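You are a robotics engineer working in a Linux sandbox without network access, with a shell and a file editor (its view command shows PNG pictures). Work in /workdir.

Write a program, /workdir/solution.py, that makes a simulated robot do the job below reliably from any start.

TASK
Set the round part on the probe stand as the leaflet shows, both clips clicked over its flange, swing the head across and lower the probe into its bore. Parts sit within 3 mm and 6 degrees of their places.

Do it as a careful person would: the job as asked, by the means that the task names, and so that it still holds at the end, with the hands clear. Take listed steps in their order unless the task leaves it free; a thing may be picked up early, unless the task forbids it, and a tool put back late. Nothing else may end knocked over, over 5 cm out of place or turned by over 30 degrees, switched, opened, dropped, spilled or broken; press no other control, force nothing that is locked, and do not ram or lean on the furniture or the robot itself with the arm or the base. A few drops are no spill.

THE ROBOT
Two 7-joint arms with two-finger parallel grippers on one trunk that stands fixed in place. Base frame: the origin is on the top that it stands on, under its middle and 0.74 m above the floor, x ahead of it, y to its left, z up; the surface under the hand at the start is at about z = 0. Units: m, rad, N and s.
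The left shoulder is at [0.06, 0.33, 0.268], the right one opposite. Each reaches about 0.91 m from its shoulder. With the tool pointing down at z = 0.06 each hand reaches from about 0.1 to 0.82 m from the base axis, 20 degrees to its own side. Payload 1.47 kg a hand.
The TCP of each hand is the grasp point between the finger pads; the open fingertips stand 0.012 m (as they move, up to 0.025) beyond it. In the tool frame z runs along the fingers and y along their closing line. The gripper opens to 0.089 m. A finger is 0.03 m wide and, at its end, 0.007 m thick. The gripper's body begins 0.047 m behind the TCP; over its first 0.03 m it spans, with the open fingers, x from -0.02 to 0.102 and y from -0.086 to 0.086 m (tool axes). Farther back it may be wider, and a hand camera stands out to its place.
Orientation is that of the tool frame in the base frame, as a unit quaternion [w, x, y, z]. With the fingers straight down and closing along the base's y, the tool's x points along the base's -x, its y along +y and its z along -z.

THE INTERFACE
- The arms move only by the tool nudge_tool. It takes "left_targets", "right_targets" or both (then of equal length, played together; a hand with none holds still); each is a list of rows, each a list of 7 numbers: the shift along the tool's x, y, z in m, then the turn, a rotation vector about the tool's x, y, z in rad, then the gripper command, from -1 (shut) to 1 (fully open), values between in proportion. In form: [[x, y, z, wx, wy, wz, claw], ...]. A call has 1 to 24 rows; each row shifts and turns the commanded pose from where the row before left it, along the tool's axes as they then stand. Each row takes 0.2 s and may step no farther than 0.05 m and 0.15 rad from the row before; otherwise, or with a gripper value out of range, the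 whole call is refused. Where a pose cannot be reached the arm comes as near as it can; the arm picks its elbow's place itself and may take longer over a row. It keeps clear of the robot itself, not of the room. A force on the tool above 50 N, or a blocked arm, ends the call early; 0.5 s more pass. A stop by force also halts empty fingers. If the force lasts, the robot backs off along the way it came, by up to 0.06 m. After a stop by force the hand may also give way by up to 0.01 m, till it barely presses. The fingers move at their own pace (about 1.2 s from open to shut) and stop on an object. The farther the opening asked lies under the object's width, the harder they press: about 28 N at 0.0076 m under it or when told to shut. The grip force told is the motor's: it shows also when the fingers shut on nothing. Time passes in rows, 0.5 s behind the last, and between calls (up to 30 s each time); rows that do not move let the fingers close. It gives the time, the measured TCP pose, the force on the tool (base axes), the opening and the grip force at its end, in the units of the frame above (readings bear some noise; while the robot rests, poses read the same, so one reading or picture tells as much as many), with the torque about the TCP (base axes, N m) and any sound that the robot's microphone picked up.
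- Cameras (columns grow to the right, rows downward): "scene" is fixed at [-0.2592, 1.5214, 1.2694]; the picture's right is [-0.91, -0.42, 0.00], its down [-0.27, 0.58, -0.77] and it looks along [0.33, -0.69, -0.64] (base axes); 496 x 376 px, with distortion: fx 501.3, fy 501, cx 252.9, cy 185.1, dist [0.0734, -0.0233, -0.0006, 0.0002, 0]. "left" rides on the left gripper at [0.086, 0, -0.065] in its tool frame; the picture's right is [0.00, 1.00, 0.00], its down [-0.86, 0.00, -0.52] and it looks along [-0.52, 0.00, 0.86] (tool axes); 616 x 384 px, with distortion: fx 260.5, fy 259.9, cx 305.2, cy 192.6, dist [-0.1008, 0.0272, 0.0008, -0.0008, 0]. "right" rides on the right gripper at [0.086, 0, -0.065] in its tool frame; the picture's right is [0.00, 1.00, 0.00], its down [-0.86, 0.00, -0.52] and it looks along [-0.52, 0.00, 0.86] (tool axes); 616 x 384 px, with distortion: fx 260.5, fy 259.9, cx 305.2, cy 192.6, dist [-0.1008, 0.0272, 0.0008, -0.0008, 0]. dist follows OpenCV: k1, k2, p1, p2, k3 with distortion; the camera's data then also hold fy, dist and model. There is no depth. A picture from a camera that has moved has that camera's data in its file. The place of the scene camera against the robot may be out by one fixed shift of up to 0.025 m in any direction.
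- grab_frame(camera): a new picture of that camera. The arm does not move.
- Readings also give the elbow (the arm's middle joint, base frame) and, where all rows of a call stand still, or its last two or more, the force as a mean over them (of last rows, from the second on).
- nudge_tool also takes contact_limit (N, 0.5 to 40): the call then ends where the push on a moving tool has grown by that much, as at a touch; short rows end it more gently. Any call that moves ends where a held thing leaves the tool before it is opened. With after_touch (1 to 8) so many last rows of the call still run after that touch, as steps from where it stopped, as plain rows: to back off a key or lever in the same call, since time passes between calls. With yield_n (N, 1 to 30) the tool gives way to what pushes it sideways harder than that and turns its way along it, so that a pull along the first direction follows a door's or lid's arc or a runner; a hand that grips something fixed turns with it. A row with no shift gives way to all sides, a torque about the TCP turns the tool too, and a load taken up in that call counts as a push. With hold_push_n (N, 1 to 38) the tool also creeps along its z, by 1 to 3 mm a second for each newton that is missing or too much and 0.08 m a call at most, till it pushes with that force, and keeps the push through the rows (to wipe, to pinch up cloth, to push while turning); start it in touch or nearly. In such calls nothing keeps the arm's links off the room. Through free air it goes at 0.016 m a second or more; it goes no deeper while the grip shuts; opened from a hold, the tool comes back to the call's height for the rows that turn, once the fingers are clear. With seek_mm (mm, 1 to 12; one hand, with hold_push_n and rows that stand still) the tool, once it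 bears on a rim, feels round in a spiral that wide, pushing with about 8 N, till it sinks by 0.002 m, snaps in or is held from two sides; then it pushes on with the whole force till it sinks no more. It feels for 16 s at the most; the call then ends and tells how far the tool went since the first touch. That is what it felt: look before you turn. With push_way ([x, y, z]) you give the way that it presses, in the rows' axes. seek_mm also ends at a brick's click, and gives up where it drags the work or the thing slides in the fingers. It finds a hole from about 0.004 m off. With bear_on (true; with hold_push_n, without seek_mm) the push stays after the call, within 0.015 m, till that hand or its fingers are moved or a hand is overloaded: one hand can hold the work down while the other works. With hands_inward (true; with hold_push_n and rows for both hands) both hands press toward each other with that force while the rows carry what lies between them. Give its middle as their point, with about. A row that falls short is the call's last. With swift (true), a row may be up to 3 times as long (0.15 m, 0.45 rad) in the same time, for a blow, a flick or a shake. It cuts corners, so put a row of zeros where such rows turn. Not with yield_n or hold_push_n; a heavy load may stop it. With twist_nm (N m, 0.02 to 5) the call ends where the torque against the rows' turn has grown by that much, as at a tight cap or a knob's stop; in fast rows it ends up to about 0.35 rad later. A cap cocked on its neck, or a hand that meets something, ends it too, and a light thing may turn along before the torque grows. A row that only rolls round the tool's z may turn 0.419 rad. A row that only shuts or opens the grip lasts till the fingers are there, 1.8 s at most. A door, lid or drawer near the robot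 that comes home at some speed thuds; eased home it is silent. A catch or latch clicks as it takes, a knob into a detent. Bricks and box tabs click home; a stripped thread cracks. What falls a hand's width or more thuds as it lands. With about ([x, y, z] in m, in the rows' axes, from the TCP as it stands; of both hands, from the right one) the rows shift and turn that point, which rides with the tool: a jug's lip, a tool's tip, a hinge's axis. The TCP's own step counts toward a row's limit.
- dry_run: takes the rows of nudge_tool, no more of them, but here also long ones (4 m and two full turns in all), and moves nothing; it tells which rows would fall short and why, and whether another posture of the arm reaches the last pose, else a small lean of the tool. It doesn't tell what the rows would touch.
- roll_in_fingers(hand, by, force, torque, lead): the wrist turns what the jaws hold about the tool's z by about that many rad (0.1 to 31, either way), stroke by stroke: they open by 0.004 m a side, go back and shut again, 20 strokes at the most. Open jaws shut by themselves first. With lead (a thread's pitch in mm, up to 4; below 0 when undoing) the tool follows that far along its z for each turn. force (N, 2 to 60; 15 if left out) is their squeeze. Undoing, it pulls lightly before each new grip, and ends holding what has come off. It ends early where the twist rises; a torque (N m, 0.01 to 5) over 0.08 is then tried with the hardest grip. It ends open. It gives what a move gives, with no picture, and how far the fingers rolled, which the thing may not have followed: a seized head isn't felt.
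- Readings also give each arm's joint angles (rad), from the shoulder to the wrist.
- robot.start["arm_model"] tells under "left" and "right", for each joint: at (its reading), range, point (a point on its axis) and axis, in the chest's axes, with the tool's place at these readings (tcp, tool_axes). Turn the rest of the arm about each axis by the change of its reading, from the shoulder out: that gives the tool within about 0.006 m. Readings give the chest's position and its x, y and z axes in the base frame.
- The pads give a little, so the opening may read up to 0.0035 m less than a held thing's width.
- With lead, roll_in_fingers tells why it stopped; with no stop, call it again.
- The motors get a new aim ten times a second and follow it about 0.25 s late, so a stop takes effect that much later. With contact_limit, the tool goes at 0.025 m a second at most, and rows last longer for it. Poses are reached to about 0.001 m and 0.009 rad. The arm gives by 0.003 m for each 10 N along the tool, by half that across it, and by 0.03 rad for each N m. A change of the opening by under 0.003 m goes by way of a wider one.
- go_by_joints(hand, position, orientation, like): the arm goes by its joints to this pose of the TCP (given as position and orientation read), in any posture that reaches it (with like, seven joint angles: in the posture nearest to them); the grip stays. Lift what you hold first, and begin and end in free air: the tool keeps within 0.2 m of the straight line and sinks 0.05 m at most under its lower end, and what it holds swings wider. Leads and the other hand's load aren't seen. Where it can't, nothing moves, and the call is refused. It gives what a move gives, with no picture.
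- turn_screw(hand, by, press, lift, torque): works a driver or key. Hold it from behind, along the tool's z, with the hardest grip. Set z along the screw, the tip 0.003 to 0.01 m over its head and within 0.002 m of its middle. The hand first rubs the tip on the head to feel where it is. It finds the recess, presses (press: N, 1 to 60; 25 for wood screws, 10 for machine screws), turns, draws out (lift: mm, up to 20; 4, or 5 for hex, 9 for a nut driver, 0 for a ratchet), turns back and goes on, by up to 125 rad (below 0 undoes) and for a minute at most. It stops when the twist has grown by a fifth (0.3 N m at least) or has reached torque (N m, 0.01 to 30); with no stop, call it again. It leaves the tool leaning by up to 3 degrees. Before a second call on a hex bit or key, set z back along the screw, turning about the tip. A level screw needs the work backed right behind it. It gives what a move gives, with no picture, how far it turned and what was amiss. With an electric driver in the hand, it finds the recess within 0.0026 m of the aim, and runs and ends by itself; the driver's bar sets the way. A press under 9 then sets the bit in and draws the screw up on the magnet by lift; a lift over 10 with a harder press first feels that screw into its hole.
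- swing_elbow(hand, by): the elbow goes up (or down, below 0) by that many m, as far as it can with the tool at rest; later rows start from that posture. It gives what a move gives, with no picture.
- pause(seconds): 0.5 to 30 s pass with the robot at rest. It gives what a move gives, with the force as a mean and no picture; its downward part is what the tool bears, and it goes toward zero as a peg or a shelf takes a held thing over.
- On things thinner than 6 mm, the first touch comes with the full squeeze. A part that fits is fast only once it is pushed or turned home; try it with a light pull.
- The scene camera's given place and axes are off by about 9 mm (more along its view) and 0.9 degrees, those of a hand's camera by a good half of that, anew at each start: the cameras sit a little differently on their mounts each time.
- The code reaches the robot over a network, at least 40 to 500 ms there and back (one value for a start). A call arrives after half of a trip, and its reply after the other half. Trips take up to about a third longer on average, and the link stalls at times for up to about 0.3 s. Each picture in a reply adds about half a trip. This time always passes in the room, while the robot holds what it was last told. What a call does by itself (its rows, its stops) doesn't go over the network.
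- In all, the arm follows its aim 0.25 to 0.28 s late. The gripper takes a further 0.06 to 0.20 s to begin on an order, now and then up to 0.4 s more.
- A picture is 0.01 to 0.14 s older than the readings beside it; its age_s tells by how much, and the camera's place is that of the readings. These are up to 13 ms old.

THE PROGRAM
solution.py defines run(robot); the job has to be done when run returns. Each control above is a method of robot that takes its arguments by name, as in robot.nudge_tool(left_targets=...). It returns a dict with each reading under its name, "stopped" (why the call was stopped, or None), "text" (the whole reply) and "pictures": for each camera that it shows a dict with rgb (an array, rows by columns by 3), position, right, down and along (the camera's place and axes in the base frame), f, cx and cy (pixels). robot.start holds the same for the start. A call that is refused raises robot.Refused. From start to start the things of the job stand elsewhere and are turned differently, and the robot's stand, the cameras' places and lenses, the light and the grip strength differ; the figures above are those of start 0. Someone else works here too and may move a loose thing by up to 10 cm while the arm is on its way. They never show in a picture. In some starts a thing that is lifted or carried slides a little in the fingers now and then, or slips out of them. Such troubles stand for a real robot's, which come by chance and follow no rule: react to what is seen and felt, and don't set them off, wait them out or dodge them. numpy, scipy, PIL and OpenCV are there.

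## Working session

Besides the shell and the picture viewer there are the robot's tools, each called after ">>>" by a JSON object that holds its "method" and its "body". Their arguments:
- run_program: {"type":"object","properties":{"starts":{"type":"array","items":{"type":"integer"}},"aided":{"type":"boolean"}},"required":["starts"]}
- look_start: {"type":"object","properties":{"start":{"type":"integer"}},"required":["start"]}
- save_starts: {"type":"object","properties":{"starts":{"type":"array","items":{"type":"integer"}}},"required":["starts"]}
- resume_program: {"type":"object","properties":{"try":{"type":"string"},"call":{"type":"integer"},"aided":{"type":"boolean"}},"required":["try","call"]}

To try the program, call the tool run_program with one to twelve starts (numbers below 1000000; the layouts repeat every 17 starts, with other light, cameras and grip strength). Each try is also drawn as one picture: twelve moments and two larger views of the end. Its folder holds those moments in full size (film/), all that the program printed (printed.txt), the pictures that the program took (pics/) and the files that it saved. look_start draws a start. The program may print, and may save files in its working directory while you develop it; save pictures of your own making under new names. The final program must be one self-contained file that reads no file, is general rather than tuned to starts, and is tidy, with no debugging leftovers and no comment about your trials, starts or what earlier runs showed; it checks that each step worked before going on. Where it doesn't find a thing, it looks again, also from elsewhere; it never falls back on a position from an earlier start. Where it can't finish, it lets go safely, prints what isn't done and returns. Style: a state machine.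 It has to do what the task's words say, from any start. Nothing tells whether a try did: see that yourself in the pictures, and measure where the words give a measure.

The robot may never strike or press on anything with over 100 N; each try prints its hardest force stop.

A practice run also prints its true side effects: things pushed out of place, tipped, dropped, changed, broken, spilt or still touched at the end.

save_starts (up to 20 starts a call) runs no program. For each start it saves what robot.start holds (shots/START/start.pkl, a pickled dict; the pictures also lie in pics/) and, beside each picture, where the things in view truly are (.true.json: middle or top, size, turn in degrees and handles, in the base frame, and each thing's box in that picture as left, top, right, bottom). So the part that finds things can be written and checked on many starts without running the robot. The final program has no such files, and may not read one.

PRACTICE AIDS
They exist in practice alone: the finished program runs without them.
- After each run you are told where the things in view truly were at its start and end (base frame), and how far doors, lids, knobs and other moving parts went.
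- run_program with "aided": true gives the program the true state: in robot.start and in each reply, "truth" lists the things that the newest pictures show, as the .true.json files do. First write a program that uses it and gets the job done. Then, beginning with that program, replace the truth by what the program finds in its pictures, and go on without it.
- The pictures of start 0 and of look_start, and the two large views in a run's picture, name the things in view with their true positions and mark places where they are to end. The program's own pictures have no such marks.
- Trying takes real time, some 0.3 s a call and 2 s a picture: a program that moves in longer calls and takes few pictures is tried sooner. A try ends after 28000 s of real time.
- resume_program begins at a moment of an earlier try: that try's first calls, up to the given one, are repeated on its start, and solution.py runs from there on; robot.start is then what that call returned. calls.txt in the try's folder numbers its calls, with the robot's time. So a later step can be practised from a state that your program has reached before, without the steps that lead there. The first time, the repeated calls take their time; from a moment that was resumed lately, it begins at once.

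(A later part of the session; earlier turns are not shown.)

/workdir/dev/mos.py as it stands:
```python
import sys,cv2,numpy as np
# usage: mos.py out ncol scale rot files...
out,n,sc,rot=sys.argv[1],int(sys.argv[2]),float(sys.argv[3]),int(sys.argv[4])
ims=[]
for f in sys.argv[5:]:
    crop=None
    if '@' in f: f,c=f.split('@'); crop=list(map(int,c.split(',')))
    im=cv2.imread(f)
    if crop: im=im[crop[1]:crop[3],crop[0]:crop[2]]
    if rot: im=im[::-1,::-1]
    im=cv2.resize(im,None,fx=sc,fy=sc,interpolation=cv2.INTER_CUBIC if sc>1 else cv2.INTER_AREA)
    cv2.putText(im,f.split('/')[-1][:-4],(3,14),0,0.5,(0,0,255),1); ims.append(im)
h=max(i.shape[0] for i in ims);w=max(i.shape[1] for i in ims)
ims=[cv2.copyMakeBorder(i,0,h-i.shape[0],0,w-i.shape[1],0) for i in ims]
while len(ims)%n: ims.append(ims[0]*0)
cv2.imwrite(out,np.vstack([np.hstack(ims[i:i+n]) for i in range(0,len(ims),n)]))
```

View /workdir/pics/a.png

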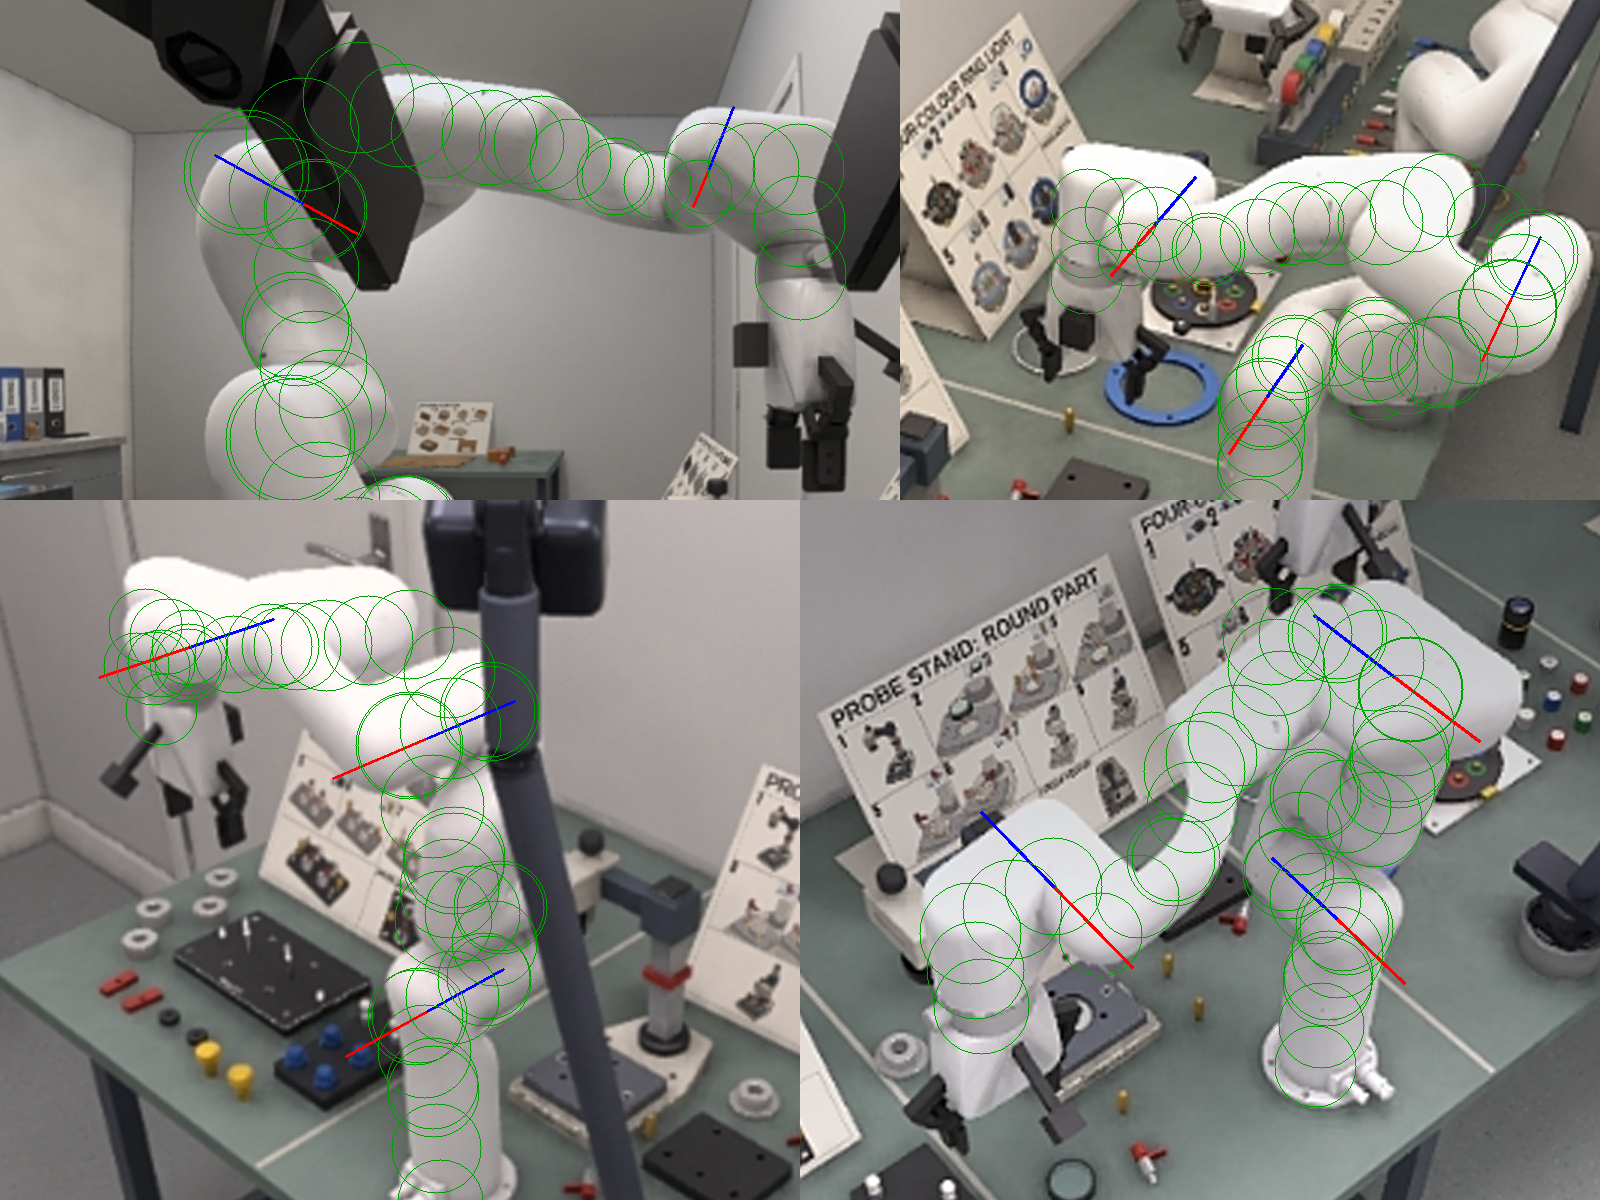

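```bash
cd /workdir; mkdir -p src; cat > src/a_geom.py <<'E'
"""Mount the round part on the probe stand, clip it, swing the head across and lower the probe.

Units are m, rad, N and s.  A pose is a 4 x 4 matrix; unless named otherwise it is in the base frame.
"""
import itertools
from dataclasses import dataclass, field

import cv2
import numpy as np
from scipy import ndimage, optimize
from scipy.spatial.transform import Rotation

MM = 0.001
DEG = np.pi / 180
UP = np.array([0.0, 0.0, 1.0])


class Setback(Exception):
    """A step did not work out; the state machine may try it again."""


# ---------------------------------------------------------------- poses

def turn(axis, angle):
    """Pose(s) turned about the axis 0, 1 or 2."""
    angle = np.asarray(angle, float)
    i, j = (axis + 1) % 3, (axis + 2) % 3
    out = np.tile(np.eye(4), angle.shape + (1, 1))
    out[..., i, i] = out[..., j, j] = np.cos(angle)
    out[..., j, i] = np.sin(angle)
    out[..., i, j] = -np.sin(angle)
    return out


def shift(*offset):
    """Pose(s) shifted by three numbers or by vector(s)."""
    offset = np.asarray(offset[0] if len(offset) == 1 else offset, float)
    out = np.tile(np.eye(4), offset.shape[:-1] + (1, 1))
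    out[..., :3, 3] = offset
    return out


def motion(step):
    """Pose from a shift and a rotation vector (six numbers)."""
    out = shift(step[:3])
    out[:3, :3] = cv2.Rodrigues(np.array(step[3:6], float))[0]
    return out


def inverse(pose):
    return np.linalg.inv(pose)


def difference(start, end):
    """The six numbers that lead from one pose to another, in the first one's axes."""
    step = inverse(start) @ end
    return np.concatenate([step[:3, 3], Rotation.from_matrix(step[:3, :3]).as_rotvec()])


def apply(pose, points):
    """Points (M x 3) carried by one pose (gives M x 3) or by N poses (gives N x M x 3)."""
    points = np.asarray(points, float)
    if points.ndim == 1:
        return pose[..., :3, :3] @ points + pose[..., :3, 3]
    return points @ np.swapaxes(pose[..., :3, :3], -1, -2) + pose[..., None, :3, 3]


def length(vectors):
    return np.sqrt(np.square(vectors).sum(-1))


def wrap(angle):
    return (angle + np.pi) % (2 * np.pi) - np.pi


def heading(vector):
    return np.arctan2(vector[..., 1], vector[..., 0])


def circle(radius, z=0.0, count=32):
    angles = np.arange(count) * 2 * np.pi / count
    return np.stack([radius * np.cos(angles), radius * np.sin(angles), np.full(count, z)], 1)


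# ---------------------------------------------------------------- shapes

class Box:
    """A box between two corners (given in mm)."""

    def __init__(self, low, high, colour=None):
        self.low, self.high, self.colour = np.array(low) * MM, np.array(high) * MM, colour
        self.vertices = np.array(list(itertools.product(*zip(self.low, self.high))))

    def distance(self, points):
        beyond = np.maximum(self.low - points, points - self.high)
        return length(np.maximum(beyond, 0)) + np.minimum(beyond.max(-1), 0)


class Round:
    """An upright cylinder or cone between two heights (given in mm)."""

    def __init__(self, heights, radii, colour=None, at=(0, 0)):
        self.heights, self.radii = np.array(heights) * MM, np.broadcast_to(radii, 2) * MM
        self.at, self.colour = np.array([*at, 0]) * MM, colour
        self.vertices = np.vstack([circle(r, z) for r, z in zip(self.radii, self.heights)]) + self.at

    def distance(self, points):
        z = points[..., 2]
        out = length(points[..., :2] - self.at[:2]) - np.interp(z, self.heights, self.radii)
        over = np.maximum(self.heights[0] - z, z - self.heights[1])
        return np.hypot(np.maximum(out, 0), np.maximum(over, 0)) + np.minimum(np.maximum(out, over), 0)


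class Shape:
    """A rigid body made of convex pieces."""

    def __init__(self, *pieces):
        self.pieces = pieces
        self.vertices = np.vstack([piece.vertices for piece in pieces])
        self.middle = (self.vertices.min(0) + self.vertices.max(0)) / 2
        self.reach = length(self.vertices - self.middle).max()

    def distance(self, pose, points, horizon):
        """Distance of points (M x 3) from the body; those well beyond the horizon read as the horizon."""
        out = np.full(len(points), horizon)
        near = np.square(points - apply(pose, self.middle)).sum(-1) < (self.reach + horizon) ** 2
        if near.any():
            local = apply(inverse(pose), points[near])
            out[near] = np.min([piece.distance(local) for piece in self.pieces], 0)
        return out


def spheres(*chains):
    """Rows of centre and radius from chains of (from, to, radius, count), given in mm."""
    return np.array([[*centre, radius] for start, end, radius, count in chains
                     for centre in np.linspace(start, end, count)]) * MM

E
cat > src/b_arm.py <<'E'

# ---------------------------------------------------------------- the robot's build

FULL_GAP = 0.0888
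PAD_HALF_WIDTH, PAD_LENGTH, PAD_THICKNESS = 0.015, 0.038, 0.007
UPPER_ARM, FOREARM, WRIST = (0.0525, 0, 0.293), (-0.0775, 0, 0.3425), (-0.076, 0, 0.247)
HAND_BODY = spheres(((14, -42, -57), (14, 42, -57), 14, 5), ((-14, -42, -57), (-14, 42, -57), 14, 5),
                    ((0, -24, -85), (0, 24, -85), 32, 3), ((0, -16, -120), (0, 16, -120), 36, 2),
                    ((-45, 0, -90), (-45, 0, -106), 20, 2), ((92, 0, -78), (92, 0, -78), 23, 1),
                    ((70, 0, -100), (50, 0, -113), 12, 2))
LINKS = {1: spheres(((0, 10, 0), (0, -75, 0), 47, 3), ((0, -80, 50), (0, -75, 105), 42, 2),
                    ((0, -35, 120), (0, 0, 125), 45, 2), ((0, 0, 165), (0, 0, 200), 45, 2)),
         2: spheres(((-35, -12, -60), (0, -35, 0), 45, 3)),
         3: spheres(((0, 10, 0), (0, 80, 0), 43, 3), ((-25, 75, 35), (-70, 65, 100), 40, 3),
                    ((-77, 20, 120), (-77, 0, 185), 40, 3)),
         4: spheres(((0, 10, -135), (0, 60, -85), 35, 3), ((0, 65, -45), (0, 65, 0), 34, 2)),
         5: spheres(((0, 25, 0), (0, -40, 0), 37, 3), ((-38, -20, 0), (-38, -20, 35), 36, 2),
                    ((-76, 0, -3), (-76, 0, 95), 40, 4))}
PEDESTAL = Shape(Round((0, 12), 64), Round((12, 175), 47), Round((175, 270), 52),
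                 Box((-85, -25, 10), (-40, 25, 50)))
MAST = Shape(Round((0, 110), 55), Box((-90, -40, 80), (90, 40, 120)))


def fingertip(gap):
    """How far the fingertips stand beyond the TCP: the fingers swing on parallel links."""
    return np.sqrt(0.055 ** 2 - (gap / 2 - 0.0089) ** 2) - 0.030


def finger_spheres(gap, fine=False):
    """Both fingers with their knuckles; the fine model follows the pads to about a millimetre."""
    y, z = gap / 2 / MM, fingertip(gap) / MM
    chains = [((-7, y + 11, z - 43), (7, y + 11, z - 43), 10, 2),
              ((0, y + 26, z - 58), (0, 50 + 0.62 * y, z - 72), 13, 2)]
    if fine:
        chains += [((-12, y + 3.5, z - back), (12, y + 3.5, z - back), 3.5, 7) for back in (3.5, 8, 13, 19, 26, 33)]
        chains += [((-14, y + out, z - 1), (14, y + out, z - 1), 1, 7) for out in (1, 6)]
        chains += [((x, y + 9, z - 9), (x, y + 9, z - 30), 4, 4) for x in (-5, 5)]
    else:
        chains += [((x, y + 5, z - 7), (x, y + 5, z - 27), 9, 3) for x in (-8, 8)]
    one = spheres(*chains)
    return np.vstack([one, one * [1, -1, 1, 1]])


def hand_spheres(gap):
    return np.vstack([HAND_BODY, finger_spheres(gap)])


class Kinematics:
    """One arm: seven joints that turn in turn about z and y when it stands straight up."""

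    def __init__(self, model, chest):
        self.shoulder = np.array(model["point"][0]) + chest
        self.sense = np.where(np.arange(7) % 2, 1, np.sign(model["axis"][0][2]))
        self.low, self.high = np.array(model["range"]).T
        self.base = shift(self.shoulder * [1, 1, 0])
        self.owner = np.concatenate([np.full(len(s), joint) for joint, s in LINKS.items()])

    def frames(self, joints):
        """The frames of the first six links and of the tool (N x 7 x 4 x 4)."""
        joints = np.atleast_2d(joints) * self.sense
        offsets = {0: self.shoulder, 2: UPPER_ARM, 4: FOREARM, 6: WRIST}
        frame, out = np.eye(4), []
        for j in range(7):
            step = turn(1 if j % 2 else 2, joints[:, j] + (np.pi if j == 6 else 0))
            if j == 2:
                frame = frame @ step @ shift(offsets[j])
            else:
                frame = frame @ shift(offsets[j]) @ step if j in offsets else frame @ step
            out.append(frame)
        return np.stack(out, 1)

    def postures(self, pose, last=np.linspace(-2.9, 2.9, 88)):
        """The postures that reach a tool pose, for a row of angles of the last joint."""
        hand = pose @ turn(2, np.pi - last * self.sense[6])
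        to_wrist = apply(hand, -np.array(WRIST)) - self.shoulder
        hand, hinge = hand[:, :3, :3], hand[:, :3, 1]
        upper, fore = length(UPPER_ARM), length(FOREARM)
        straight = np.arctan2(UPPER_ARM[0], UPPER_ARM[2]) - np.arctan2(FOREARM[0], FOREARM[2])
        found = []
        with np.errstate(invalid="ignore"):
            elbow = straight + np.arccos((length(to_wrist) ** 2 - upper ** 2 - fore ** 2) / (2 * upper * fore))
            unbend = turn(1, -elbow)[:, :3, :3]
            local = unbend @ UPPER_ARM + FOREARM
            flat = to_wrist - (to_wrist * hinge).sum(1, keepdims=True) * hinge
            span = length(flat)[:, None]
            cosine = local[:, 2:] / span
            for side in (1, -1):
                z = (cosine * flat + side * np.sqrt(1 - cosine ** 2) * np.cross(hinge, flat)) / span
                x = (to_wrist - local[:, 2:] * z) / local[:, :1]
                forearm = np.stack([x, np.cross(z, x), z], 2)
                arm, wrist = forearm @ unbend, forearm.transpose(0, 2, 1) @ hand
                for way in (1, -1):
                    found.append(np.stack([
                        heading(way * arm[:, :, 2]), way * np.arccos(np.clip(arm[:, 2, 2], -1, 1)),
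                        np.arctan2(way * arm[:, 2, 1], -way * arm[:, 2, 0]), elbow,
                        np.arctan2(-wrist[:, 0, 1], wrist[:, 1, 1]), np.arctan2(-wrist[:, 2, 0], wrist[:, 2, 2]),
                        last * self.sense[6]], 1) * self.sense)
            found = np.concatenate(found)
            return found[self.slack(found) > 0.02]

    def slack(self, joints):
        """How far the joints are from the nearest end of their ranges."""
        return np.minimum(joints - self.low, self.high - joints).min(-1)

    def link_spheres(self, frames):
        """Centres (N x M x 3) and radii of the spheres that fill the links."""
        centres = np.concatenate([apply(frames[:, joint], s[:, :3]) for joint, s in LINKS.items()], 1)
        return centres, np.concatenate([s[:, 3] for s in LINKS.values()])

    def self_clearance(self, frames, hand):
        """Room between the outer end of the arm and its own pedestal and upper links."""
        centres, radii = self.link_spheres(frames)
        centres = np.concatenate([centres, apply(frames[:, 6], hand[:, :3])], 1)
        radii = np.concatenate([radii, hand[:, 3]])
        owner = np.concatenate([self.owner, np.full(len(hand), 6)])
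        outer = owner >= 4
        room = PEDESTAL.distance(self.base, centres[:, outer].reshape(-1, 3), 0.15).reshape(len(frames), -1)
        room = (room - radii[outer]).min(1)
        for first, second in ((owner <= 2, outer), (owner == 3, owner == 6)):
            a, b = centres[:, first], centres[:, second]
            square = (a * a).sum(-1)[:, :, None] + (b * b).sum(-1)[:, None] - 2 * a @ b.transpose(0, 2, 1)
            room = np.minimum(room, (np.sqrt(square) - radii[first, None] - radii[second]).min((1, 2)))
        return room

E
cat > dev/dbg.py <<'E'

# ---- dev helpers
import pickle, time, json
np.set_printoptions(precision=3,suppress=True,linewidth=170)
DOWN=turn(1,np.pi)
def pose_of(r,side='left'):
    q=r[side+'_orientation']; T=shift(r[side+'_position']); T[:3,:3]=Rotation.from_quat([*q[1:],q[0]]).as_matrix(); return T
def quat(T):
    q=Rotation.from_matrix(T[:3,:3]).as_quat(); return [float(q[3]),*map(float,q[:3])]
E
cat src/a_geom.py src/b_arm.py dev/dbg.py > solution.py; cat >> solution.py <<'E'
def run(robot):
    r=robot.start; k=Kinematics(r['arm_model']['left'],r['chest position'])
    print(k.frames(r['left_joint angles'])[0,6],pose_of(r))
    rng=np.random.default_rng(0); out=[]; T0=pose_of(r); t0=time.time()
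    while len(out)<220 and time.time()-t0<500:
        az=rng.uniform(-1.6,1.6); rad=rng.uniform(0.075,0.2)
        T=k.base@turn(2,az)@shift(rad,0,rng.uniform(0.02,0.07))@turn(2,rng.uniform(-1.7,1.7))@turn(1,rng.uniform(0,1.05))@turn(2,rng.choice([0,np.pi,rng.uniform(-3,3)]))@DOWN
        Q=k.postures(T,np.linspace(-3.03,3.03,200))
        if not len(Q): continue
        c=k.self_clearance(k.frames(Q),hand_spheres(FULL_GAP))
        if c.max()<-0.005 or (c.max()>0.05 and rng.random()<0.7): continue
        d=robot.dry_run(left_targets=[[*map(float,difference(T0,T)),1.0]])
        out.append((T,c.max(),d['text']))
    print(len(out),time.time()-t0)
    pickle.dump(out,open('oracle.pkl','wb'))
E
```

```text
(no output)
```

>>> {"method": "run_program", "body": {"starts": [1]}}

```text
start 1: the program ran to its end; ended at 52 s after 220 calls; force stops 0; side effects: none; picture: runs/007_start1/film.png
truly, at the start (base frame, m): glass insert middle [0.248, 0.472, 0.007], turned -74.0 degrees; round part middle [0.412, 0.451, 0.012], turned 124.0 degrees; centring pin middle [0.135, 0.239, 0.019], turned 46.0 degrees; centring pin middle [0.434, 0.239, 0.019], turned -155.0 degrees; centring pin middle [0.364, 0.024, 0.019], turned -148.0 degrees; stage clip middle [0.167, 0.078, 0.007], turned 103.0 degrees; stage clip middle [0.134, 0.111, 0.007], turned -176.0 degrees; small probe head middle [0.37, 0.4, 0.2], slid to 0.0 (shut 0.0, open 0.05); clear window ring middle [0.436, -0.129, 0.004], turned 90.0 degrees; swivel column middle [0.386, 0.318, 0.118], turned to 0.0 degrees (shut 0.0, open 90.0); leaflet middle [0.609, 0.245, 0.133], turned -94.0 degrees; blue bezel middle [0.276, -0.112, 0.004], turned -90.0 degrees; pin holder middle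 [0.229, 0.129, 0.01], turned -60.0 degrees; leaflet middle [0.393, 0.785, 0.133], turned -90.0 degrees; leaflet middle [0.623, -0.315, 0.133], turned -90.0 degrees; mandrel holder middle [0.139, 0.577, 0.01], turned -90.0 degrees
truly, at the end (base frame, m): glass insert middle [0.248, 0.472, 0.007], turned -74.0 degrees; round part middle [0.412, 0.451, 0.012], turned 124.0 degrees; centring pin middle [0.135, 0.239, 0.019], turned 46.0 degrees; centring pin middle [0.434, 0.239, 0.019], turned -155.0 degrees; centring pin middle [0.364, 0.024, 0.019], turned -148.0 degrees; stage clip middle [0.167, 0.078, 0.007], turned 103.0 degrees; stage clip middle [0.134, 0.111, 0.007], turned -176.0 degrees; small probe head middle [0.37, 0.4, 0.2], slid to 0.0 (shut 0.0, open 0.05); clear window ring middle [0.436, -0.129, 0.004], turned 90.0 degrees; swivel column middle [0.386, 0.318, 0.118], turned to 0.0 degrees (shut 0.0, open 90.0); leaflet middle [0.609, 0.245, 0.133], turned -94.0 degrees; blue bezel middle [0.276, -0.112, 0.004], turned -90.0 degrees; pin holder middle [0.229, 0.129, 0.01], turned -60.0 degrees; leaflet middle [0.393, 0.785, 0.133], turned -90.0 degrees; leaflet middle [0.623, -0.315, 0.133], turned -90.0 degrees; mandrel holder middle [0.139, 0.577, 0.01], turned -90.0 degrees
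truly, parts that move: small probe head slides from 0 (shut) to 50 (open) mm: 0 at the start, 0 to 0 on the way, 0 at the end; swivel column turns from 0 (shut) to 90 (open) degrees: 0 at the start, 0 to 0 on the way, 0 at the end
[[-1.     0.002 -0.     0.368]
 [ 0.002  1.    -0.     0.524]
 [ 0.    -0.    -1.     0.36 ]
 [ 0.     0.     0.     1.   ]] [[-1.     0.     0.     0.368]
 [ 0.     1.     0.     0.525]
 [ 0.     0.    -1.     0.36 ]
 [ 0.     0.     0.     1.   ]]
220 195.05443477630615
```

```bash
cd /workdir; cat > t.py <<'E'
import pickle,numpy as np
o=pickle.load(open('runs/007_start1/oracle.pkl','rb'))
o.sort(key=lambda x:x[1])
cls=lambda t:'Y' if 'every row' in t else 'n' if 'no clear posture' in t else 'p'
for lo in np.arange(-0.005,0.1,0.005):
    print('%.0f'%(lo*1e3),''.join(cls(t) for T,c,t in o if lo<=c<lo+0.005))
print([t for T,c,t in o if cls(t)=='p'][:2])
for T,c,t in o:
    if c>0.03 and cls(t)=='n': print(round(c,3),T[:3,3].round(3),T[:3,2].round(2),T[:3,0].round(2),t[35:100])
E
python3 t.py
```

```text
-5 nnnnnnnnnnnnnnnnnnn
0 nnnnnnnnnnnnnnnnn
5 nnnnnnnnnnnnnnnn
10 Ynnnnpnnnpnnpnnnnnnnnnn
15 ppnYn
20 Ynnnnpnppnpnpppnpnn
25 npYpnpnpYYpYYYYpYYpp
30 YppYpnpnYYYpYYYp
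35 pYYppppYYpYYY
40 pppYpYYYpYppYpppppp
45 YppYYpppYpYppp
50 ppYYYYp
55 YYpY
60 ppYYYY
65 Yp
70 pYYpppYp
75 npYpY
80 YY
85 p
90 n
95 Y
['left hand would fall short: row 1 (row 1: joint 2, 7 at its end (1 is at the shoulder); short by 0.193 m and 1.326 rad; another posture of the arm reaches the last pose)', "left hand would fall short: row 1 (row 1: the arm would meet the robot's body; short by 0.121 m and 0.227 rad; another posture of the arm reaches the last pose)"]
0.032 [0.194 0.328 0.061] [-0.33  0.71 -0.63] [-0.47 -0.7  -0.54] row 1: the arm would meet the robot's body; short by 0.209 m and 
0.033 [0.19  0.285 0.045] [-0.36 -0.34 -0.87] [ 0.63  0.59 -0.5 ] row 1: the arm would meet the robot's body; short by 0.012 m and 
0.077 [0.135 0.165 0.04 ] [ 0.5   0.7  -0.51] [-0.25  0.68  0.69] row 1: the arm would meet the robot's body; short by 0.197 m and 
0.09 [0.06  0.168 0.063] [ 0.21  0.77 -0.6 ] [-0.16 -0.58 -0.8 ] row 1: the arm would meet the robot's body; short by 0.349 m and 
```

```bash
cd /workdir; cat >> dev/dbg.py <<'E'
class Dev:
    def __init__(s,robot,side='left'):
        s.r=robot; s.side=side; s.last=robot.start; s.k=Kinematics(robot.start['arm_model'][side],robot.start['chest position']); s.cmd=s.pose; s.claw=1.0
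    @property
    def pose(s): return pose_of(s.last,s.side)
    @property
    def q(s): return np.array(s.last[s.side+'_joint angles'])
    @property
    def gap(s): return s.last[s.side+'_finger_gap']
    def jgo(s,T,q=None):
        if q is None:
            Q=s.k.postures(T); F=s.k.frames(Q); c=s.k.self_clearance(F,hand_spheres(s.gap))
            q=Q[(0.1*np.abs(Q-s.q).sum(1)-3*F[:,2,2,3]+0.2*np.abs(Q[:,2])-40*np.minimum(c,0.06)).argmin()]
        s.last=s.r.go_by_joints(hand=s.side,position=list(map(float,T[:3,3])),orientation=quat(T),like=list(map(float,q))); s.cmd=T
        if np.abs(s.q-q).max()>0.15: print('posture differs',s.q,q)
    def go(s,T,gap=None,step=0.03,extra=0,**kw):
        if gap is not None: s.claw=max(-1,min(1,2*gap/FULL_GAP-1))
        d=difference(s.cmd,T); n=int(max(1,np.ceil(max(length(d[:3])/step,length(d[3:])/0.13))))
        P=[s.cmd@motion(d*i/n) for i in range(n+1)]
        rows=[[*map(float,difference(P[i],P[i+1])),s.claw] for i in range(n)]+[[0,0,0,0,0,0,s.claw]]*extra
        s.last=s.r.nudge_tool(**{s.side+'_targets':rows},**kw); s.cmd=T
        if s.last['stopped'] or 'out of reach' in s.last['text']: s.cmd=s.pose
        return s.notes()
    def notes(s): return [l for l in s.last['text'].split('\n') if not l.startswith(('t:','left_','right_','chest','left joints','right joints'))]
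    def pic(s,name,cam=None):
        cam=cam or s.side; r=s.r.grab_frame(camera=cam); p=r['pictures'][cam]
        pickle.dump(dict(pic=p,state={k:v for k,v in s.last.items() if k not in('pictures','truth')},truth=r.get('truth')),open(name+'.pkl','wb'))
        cv2.imwrite(name+'.png',p['rgb'][:,:,::-1]); return r
E
cat src/a_geom.py src/b_arm.py dev/dbg.py > solution.py; cat >> solution.py <<'E'
def run(robot):
    a=Dev(robot); k=a.k
    a.go(a.pose,gap=0.02)
    a.jgo(k.base@turn(2,1.3)@shift(0.3,0,0.3)@DOWN@turn(2,np.pi))
    for az,z,tilt,spin,gap in[(1.3,0.045,50,180,0.02),(1.3,0.03,55,180,0.02),(1.3,0.03,55,180,0.06),(1.3,0.045,40,180,0.02)]:
        f=lambda r,z:k.base@turn(2,az)@shift(r,0,z)@turn(1,tilt*DEG)@DOWN@turn(2,spin*DEG)
        a.jgo(f(0.17,0.1)); a.go(a.cmd,gap=gap)
        n=a.go(f(0.15,z)); n=a.go(f(0.06,z),step=0.004)
        F=k.frames(a.q); h=hand_spheres(gap); fs=finger_spheres(gap,True)
        print(z,tilt,gap,'r %.4f'%length((a.pose[:3,3]-k.shoulder)[:2]),a.q,'clr',k.self_clearance(F,h),k.self_clearance(F,HAND_BODY),'fing %.4f'%(PEDESTAL.distance(k.base,apply(a.pose,fs[:,:3]),.2)-fs[:,3]).min(),n[-1][40:] if n else '')
        a.go(f(0.17,0.1))
    T=k.base@turn(2,1.3)@shift(0.3,0,0.2)@DOWN@turn(2,np.pi); a.jgo(T)
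    for d in[(0,0,0),(0.0003,0,0),(0.001,0,0),(0,0.001,0),(0,0,0.001),(0,0,0.02),(0,0,0),(0,0,0),(0.02,0,0),(0,0,0)]:
        a.go(a.cmd@shift(*d),step=0.01); print(d,difference(a.cmd,a.pose)*1e3,a.last['t'])
    for i in range(3):
        a.go(a.cmd@shift(0,0,-0.02),step=0.01,extra=3); print(difference(a.cmd,a.pose)*1e3,a.last['t'])
E
```

```text
(no output)
```

>>> {"method": "run_program", "body": {"starts": [1]}}

```text
start 1: the program crashed; ended at 19 s after 11 calls; force stops 2, the hardest at 50 N; side effects: ip holder is still touched; picture: runs/008_start1/film.png
truly, at the start (base frame, m): glass insert middle [0.248, 0.472, 0.007], turned -74.0 degrees; round part middle [0.412, 0.451, 0.012], turned 124.0 degrees; centring pin middle [0.135, 0.239, 0.019], turned 46.0 degrees; centring pin middle [0.434, 0.239, 0.019], turned -155.0 degrees; centring pin middle [0.364, 0.024, 0.019], turned -148.0 degrees; stage clip middle [0.167, 0.078, 0.007], turned 103.0 degrees; stage clip middle [0.134, 0.111, 0.007], turned -176.0 degrees; small probe head middle [0.37, 0.4, 0.2], slid to 0.0 (shut 0.0, open 0.05); clear window ring middle [0.436, -0.129, 0.004], turned 90.0 degrees; swivel column middle [0.386, 0.318, 0.118], turned to 0.0 degrees (shut 0.0, open 90.0); leaflet middle [0.609, 0.245, 0.133], turned -94.0 degrees; blue bezel middle [0.276, -0.112, 0.004], turned -90.0 degrees; pin holder middle [0.229, 0.129, 0.01], turned -60.0 degrees; leaflet middle [0.393, 0.785, 0.133], turned -90.0 degrees; leaflet middle [0.623, -0.315, 0.133], turned -90.0 degrees; mandrel holder middle [0.139, 0.577, 0.01], turned -90.0 degrees
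truly, at the end (base frame, m): glass insert middle [0.248, 0.472, 0.007], turned -74.0 degrees; round part middle [0.412, 0.451, 0.012], turned 124.0 degrees; centring pin middle [0.135, 0.239, 0.019], turned 46.0 degrees; centring pin middle [0.434, 0.239, 0.019], turned -155.0 degrees; centring pin middle [0.364, 0.024, 0.019], turned -148.0 degrees; stage clip middle [0.167, 0.078, 0.007], turned 103.0 degrees; stage clip middle [0.134, 0.111, 0.007], turned -176.0 degrees; mandrel holder middle [0.132, 0.557, 0.01], turned -86.0 degrees; carrying knob middle [-0.01, 0.618, 0.02], turned 90.0 degrees; carrying knob middle [-0.01, 0.68, 0.02], turned 90.0 degrees; black thumb nut middle [0.014, 0.742, 0.007], turned 90.0 degrees; clear window ring middle [0.436, -0.129, 0.004], turned 90.0 degrees; inspection pallet middle [0.159, 0.785, 0.037], turned -90.0 degrees; small probe head middle [0.37, 0.4, 0.2], slid to 0.0 (shut 0.0, open 0.05); leaflet middle [0.609, 0.245, 0.133], turned -94.0 degrees; swivel column middle [0.386, 0.318, 0.118], turned to 0.0 degrees (shut 0.0, open 90.0)
truly, parts that move: small probe head slides from 0 (shut) to 50 (open) mm: 0 at the start, 0 to 0 on the way, 0 at the end; swivel column turns from 0 (shut) to 90 (open) degrees: 0 at the start, 0 to 0 on the way, 0 at the end
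posture differs [-0.278  0.031 -1.021  2.543  0.016  1.456 -0.021] [-0.103  0.044 -1.196  2.543  0.028  1.456 -0.033]
0.045 50 0.02 r 0.1047 [-0.281 -0.035 -1.023  2.791 -0.028  1.234  0.021] clr [0.031] [0.076] fing 0.0301 
Traceback (most recent call last):
  File "solution.py", line 306, in run
    n=a.go(f(0.15,z)); n=a.go(f(0.06,z),step=0.004)
                         ~~~~^^^^^^^^^^^^^^^^^^^^^^
  File "solution.py", line 291, in go
    s.last=s.r.nudge_tool(**{s.side+'_targets':rows},**kw); s.cmd=T
           ~~~~~~~~~~~~~~^^^^^^^^^^^^^^^^^^^^^^^^^^^^^^^^^
Refused: the rows must be a list of 1 to 24 entries
```

```bash
cd /workdir; python3 - <<'E'
s=open('solution.py').read()
s=s.replace("[(1.3,0.045,50,180,0.02),(1.3,0.03,55,180,0.02),(1.3,0.03,55,180,0.06),(1.3,0.045,40,180,0.02)]","[(1.5,0.055,45,180,0.02),(1.5,0.03,30,180,0.02),(1.5,0.03,60,0,0.02),(1.5,0.05,60,0,0.02),(1.5,0.05,45,180,0.06)]").replace("n=a.go(f(0.15,z)); n=a.go(f(0.06,z),step=0.004)","n=a.go(f(0.14,z)); n=a.go(f(0.06,z),step=0.004)").replace("turn(2,1.3)","turn(2,1.5)")
open('solution.py','w').write(s)
E
cat > dev/o.sh <<'E'
#!/bin/bash
E
```

```text
(no output)
```

>>> {"method": "run_program", "body": {"starts": [8]}}

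```text
start 8: the program ran to its end; ended at 72 s after 41 calls; force stops 0; side effects: none; picture: runs/009_start8/film.png
truly, at the start (base frame, m): glass insert middle [0.379, 0.482, 0.007], turned 31.0 degrees; round part middle [0.168, 0.769, 0.012], turned -67.0 degrees; centring pin middle [0.238, 0.523, 0.012], turned -69.0 degrees; centring pin middle [0.309, 0.311, 0.019], turned 180.0 degrees; centring pin middle [0.272, 0.348, 0.006], turned 166.0 degrees; stage clip middle [0.244, 0.33, 0.007], turned -178.0 degrees; stage clip middle [0.154, 0.651, 0.007], turned -67.0 degrees; leaflet middle [0.623, -0.015, 0.133], turned -90.0 degrees; clear window ring middle [0.436, 0.171, 0.004], turned 90.0 degrees; lamp housing middle [0.292, -0.015, 0.037], turned -90.0 degrees; small probe head middle [0.37, 0.7, 0.2], slid to 0.0 (shut 0.0, open 0.05); blue mandrel middle [0.058, 0.85, 0.025], turned 90.0 degrees; blue mandrel middle [0.112, 0.85, 0.025], turned 90.0 degrees; blue bezel middle [0.276, 0.188, 0.004], turned -90.0 degrees; datum ball middle [0.166, 0.85, 0.031], turned 90.0 degrees; blue mandrel middle [0.058, 0.904, 0.025], turned 90.0 degrees
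truly, at the end (base frame, m): glass insert middle [0.379, 0.482, 0.007], turned 31.0 degrees; round part middle [0.168, 0.769, 0.012], turned -67.0 degrees; centring pin middle [0.238, 0.523, 0.012], turned -69.0 degrees; centring pin middle [0.309, 0.311, 0.019], turned 180.0 degrees; centring pin middle [0.272, 0.348, 0.006], turned 166.0 degrees; stage clip middle [0.244, 0.33, 0.007], turned -178.0 degrees; stage clip middle [0.154, 0.651, 0.007], turned -67.0 degrees; leaflet middle [0.623, -0.015, 0.133], turned -90.0 degrees; blue mandrel middle [0.058, 0.85, 0.025], turned 90.0 degrees; blue mandrel middle [0.112, 0.85, 0.025], turned 90.0 degrees; small probe head middle [0.37, 0.7, 0.2], slid to 0.0 (shut 0.0, open 0.05); datum ball middle [0.166, 0.85, 0.031], turned 90.0 degrees; clear window ring middle [0.436, 0.171, 0.004], turned 90.0 degrees; lamp housing middle [0.292, -0.015, 0.037], turned -90.0 degrees; mandrel holder middle [0.139, 0.877, 0.01], turned -90.0 degrees; swivel column middle [0.386, 0.618, 0.118], turned to 0.0 degrees (shut 0.0, open 90.0)
truly, parts that move: small probe head slides from 0 (shut) to 50 (open) mm: 0 at the start, 0 to 0 on the way, 0 at the end; swivel column turns from 0 (shut) to 90 (open) degrees: 0 at the start, 0 to 0 on the way, 0 at the end
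0.055 45 0.02 r 0.0974 [-1.016 -0.157 -0.503  2.871 -0.072  1.201  0.068] clr [0.024] [0.061] fing 0.0233 r as the arm can: row 12 (row 12: the arm would meet the robot's body; short by 0.003 m and 0.0 rad)
0.03 30 0.02 r 0.0845 [-1.417 -0.449 -0.108  3.129 -0.058  0.984  0.044] clr [0.] [0.023] fing 0.0017 r as the arm can: row 16 (row 16: the arm would meet the robot's body; short by 0.003 m and 0.0 rad)
0.03 60 0.02 r 0.0961 [-0.449  0.463 -0.941  2.665  0.332  1.319  2.806] clr [0.012] [0.047] fing 0.0125 r as the arm can: row 12 (row 12: the arm would meet the robot's body; short by 0.004 m and 0.0 rad)
0.05 60 0.02 r 0.0978 [-0.415  0.365 -1.007  2.67   0.251  1.367  2.871] clr [0.023] [0.045] fing 0.0228 r as the arm can: row 12 (row 12: the arm would meet the robot's body; short by 0.004 m and 0.0 rad)
0.05 45 0.06 r 0.0928 [-0.97  -0.162 -0.562  2.889 -0.084  1.182  0.075] clr [0.028] [0.057] fing 0.0274 r as the arm can: row 13 (row 13: the arm would meet the robot's body; short by 0.004 m and 0.0 rad)
(0, 0, 0) [-0.734  0.231 -0.1   -2.827  0.1    4.186] 57.6
(0.0003, 0, 0) [-0.086 -0.538 -0.1   -2.827  0.1    4.186] 58.6
(0.001, 0, 0) [-0.096  0.695 -0.1   -2.827  0.1    4.186] 59.6
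(0, 0.001, 0) [ 0.053  0.387 -1.3   -4.191  1.564  4.186] 60.5
(0, 0, 0.001) [ 0.139  0.18  -1.    -2.827  0.1    4.186] 61.5
(0, 0, 0.02) [-0.617  0.835 -0.4   -2.827  0.1    4.186] 62.6
(0, 0, 0) [-0.824  0.75  -0.6   -4.191  1.564  4.186] 63.6
(0, 0, 0) [-0.724  0.742 -0.6   -2.827  0.1    4.186] 64.8
(0.02, 0, 0) [-1.031 -0.053  0.9   -2.825  0.1    2.721] 66.0
(0, 0, 0) [-1.43  -0.024  1.    -2.827  0.1    4.186] 66.9
[-0.845 -0.266  0.8   -4.191  1.564  4.186] 68.7
[ 0.388 -1.256  0.2   -2.827  0.1    4.186] 70.5
[-0.468 -0.594  0.1   -2.827  0.1    4.186] 72.2
```

```bash
cd /workdir; cat > dev/plan0.py <<'E'

from scipy.sparse import csgraph
STAND0=Shape(Box((-78,-72,0),(170,72,22)),Box((-60,-65,0),(60,65,42)),Round((0,230),38,at=(122,0)),Box((55,95,110),(150,150,265)),Box((100,0,175),(145,120,225)))
class World0:
    def __init__(s,y0,leafx=0.586,leafy=0.47):
        s.things=[(STAND0,shift(0.264,y0,0)),(MAST,np.eye(4)),(Shape(Box((-100,-230,0),(100,230,60)),Box((-55,-230,0),(100,230,130)),Box((0,-230,0),(100,230,200)),Box((40,-230,0),(100,230,270))),shift(leafx-0.02,leafy,0)),
          (Shape(Box((-100,-215,0),(100,215,60)),Box((-55,-215,0),(100,215,130)),Box((0,-215,0),(100,215,200)),Box((40,-215,0),(100,215,270))),shift(0.393,y0+0.467,0)),
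          (Shape(Box((-50,-50,0),(250,400,60))),shift(0,y0+0.259,0)),(Shape(Round((0,900),40)),shift(-0.05,0,0))]
    def clearance(s,P,r,floor=0.04):
        f=P.reshape(-1,3); d=f[:,2]-floor
        for sh,T in s.things: d=np.minimum(d,sh.distance(T,f,0.1))
        return (d.reshape(P.shape[:-1])-r).min(-1)
def room(k,w,Q,hand,floor=0.04):
    F=k.frames(Q); c,r=k.link_spheres(F)
    return np.minimum(np.minimum(w.clearance(c,r)-0.012,w.clearance(apply(F[:,6],hand[:,:3]),hand[:,3],floor)-0.005),k.self_clearance(F,hand)-0.03)
def route(k,w,q0,q1,hand,floor):
    rng=np.random.default_rng(0)
    def free(a,b):
        n=int(np.abs(a-b).max()/0.05)+2
        return room(k,w,np.linspace(a,b,n+2)[1:-1],hand,floor).min()>-0.002
    if free(q0,q1): return [q1]
    t=rng.uniform(-0.2,1.2,(400,1)).clip(0,1); N=q0*(1-t)+q1*t+rng.normal(0,0.4,(400,7)); N=N[k.slack(N)>0.1]; N=N[room(k,w,N,hand,floor)>0.02][:100]
    N=np.vstack([q0,q1,N]); d=np.abs(N[:,None]-N[None]); C=d.max(2)+0.3*d.sum(2)+1; ok=set()
    for it in range(600):
        D,pre=csgraph.dijkstra(C,indices=1,return_predecessors=True)
        if not np.isfinite(D[0]): break
        p=[0]
        while p[-1]!=1: p.append(pre[p[-1]])
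        for e in zip(p,p[1:]):
            if e in ok: continue
            if free(N[e[0]],N[e[1]]): ok.add(e)
            else: C[e]=C[e[::-1]]=0; break
        else: return [N[i] for i in p[1:]]
def travel(a,w,T,floor=0.04,name=''):
    k=a.k; hand=hand_spheres(a.gap); Q=k.postures(T)
    if len(Q):
        r=room(k,w,Q,hand,floor); Q=Q[r>0]; r=r[r>0]
    if not len(Q): print('no posture',name); return False
    q=Q[(0.15*np.abs(Q-a.q).sum(1)-40*np.minimum(r,0.03)-3*k.frames(Q)[:,2,2,3]-np.minimum(k.slack(Q),0.4)*3).argmin()]
    p=route(k,w,a.q,q,hand,floor)
    if p is None: print('no route',name); return False
    for x in p: a.jgo(k.frames(x)[0,6],x)
    return True
def park(robot):
    b=Dev(robot,'right'); b.go(shift(0,0,0.42-b.pose[2,3])@b.pose)
    b.jgo(shift(0.2,-0.6,0.42)@turn(2,1.5)@DOWN); return b
def view(target,dist,yaw,tilt):
    # camera optical axis: leaning `tilt` from straight down toward heading `yaw`
    R=turn(2,yaw*DEG)@turn(1,-(tilt-31)*DEG)@DOWN
    cam=np.array(target)-dist*(R[:3,:3]@np.array([-0.36,0,0.933]))
    return shift(cam)@R@shift(-0.086,0,0.065)
E
cat src/a_geom.py src/b_arm.py dev/dbg.py dev/plan0.py > solution.py; cat >> solution.py <<'E'
def run(robot):
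    a=Dev(robot); park(robot); w=World0(0.518); S=[0.264,0.518,0.04]
    V=[(S,0.22,0,10),(S,0.2,40,30),(S,0.2,90,30),(S,0.2,-90,30),(S,0.22,130,20),(S,0.22,180,0),(S,0.14,0,40),(S,0.14,70,15),(S,0.16,-50,40),
       ([0.38,0.58,0.17],0.25,0,70),([0.38,0.58,0.17],0.25,-40,65),([0.38,0.58,0.17],0.28,70,70),([0.38,0.58,0.2],0.22,20,20),([0.38,0.6,0.15],0.2,-10,85),
       ([0.269,0.34,0.02],0.17,0,10),([0.269,0.34,0.02],0.17,90,20),([0.269,0.34,0.02],0.17,-90,30),
       ([0.348,0.356,0.01],0.13,0,10),([0.348,0.356,0.01],0.13,70,35),([0.348,0.356,0.01],0.13,-100,20),([0.348,0.356,0.01],0.15,150,30),
       ([0.351,0.215,0.02],0.13,0,55),([0.351,0.215,0.02],0.13,90,55),([0.126,0.548,0.01],0.13,90,40),([0.126,0.548,0.01],0.13,160,20),([0.332,0.675,0.01],0.16,30,50),
       ([0.0,0.0,0.3],0.5,-140,80),([0.0,0.0,0.3],0.5,180,80)]
    for i,v in enumerate(V):
        try:
            if travel(a,w,view(*v),name=i): a.pic(f'v{i:02d}')
        except robot.Refused as e: print(i,e)
E
```

```text
(no output)
```

>>> {"method": "run_program", "body": {"starts": [0]}}

```text
start 0: the program ran to its end; ended at 90 s after 44 calls; force stops 0; side effects: none; picture: runs/010_start0/film.png
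truly, at the start (base frame, m): glass insert middle [0.332, 0.675, 0.007], turned 53.0 degrees; round part middle [0.126, 0.548, 0.012], turned -125.0 degrees; centring pin middle [0.351, 0.215, 0.019], turned -169.0 degrees; centring pin middle [0.081, 0.405, 0.019], turned -157.0 degrees; centring pin middle [0.16, 0.37, 0.006], turned -149.0 degrees; stage clip middle [0.198, 0.33, 0.007], turned -29.0 degrees; stage clip middle [0.348, 0.356, 0.007], turned -23.0 degrees; leaflet middle [0.623, -0.115, 0.133], turned -90.0 degrees; blue mandrel middle [0.058, 0.75, 0.025], turned 90.0 degrees; blue mandrel middle [0.112, 0.75, 0.025], turned 90.0 degrees; blue mandrel middle [0.058, 0.804, 0.025], turned 90.0 degrees; datum ball middle [0.166, 0.75, 0.031], turned 90.0 degrees; blue mandrel middle [0.112, 0.804, 0.025], turned 90.0 degrees; datum ball middle [0.166, 0.804, 0.031], turned 90.0 degrees; carrying knob middle [-0.01, 0.818, 0.02], turned 90.0 degrees; mandrel holder middle [0.139, 0.777, 0.01], turned -90.0 degrees
truly, at the end (base frame, m): glass insert middle [0.332, 0.675, 0.007], turned 53.0 degrees; round part middle [0.126, 0.548, 0.012], turned -125.0 degrees; centring pin middle [0.351, 0.215, 0.019], turned -169.0 degrees; centring pin middle [0.081, 0.405, 0.019], turned -157.0 degrees; centring pin middle [0.16, 0.37, 0.006], turned -149.0 degrees; stage clip middle [0.198, 0.33, 0.007], turned -29.0 degrees; stage clip middle [0.392, 0.272, 0.007], turned -35.0 degrees
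truly, parts that move: small probe head slides from 0 (shut) to 50 (open) mm: 0 at the start, 0 to 0 on the way, 0 at the end; swivel column turns from 0 (shut) to 90 (open) degrees: 0 at the start, 0 to 0 on the way, 0 at the end
no posture 0
no posture 2
no posture 3
no posture 7
no posture 13
no posture 17
no posture 19
no posture 24
no posture 25
posture differs [-2.426  0.361  2.496  1.714  0.522  2.255  1.087] [-2.58   0.321  2.595  1.705  0.547  2.288  1.033]
no posture 27
```

```bash
cd /workdir; r=runs/010_start0; python3 dev/mos.py pics/a.png 3 1 1 $r/v{01,04,05,06,08,09,10,11,12,14,15,16,18,20,26}.png
```

```text
(no output)
```

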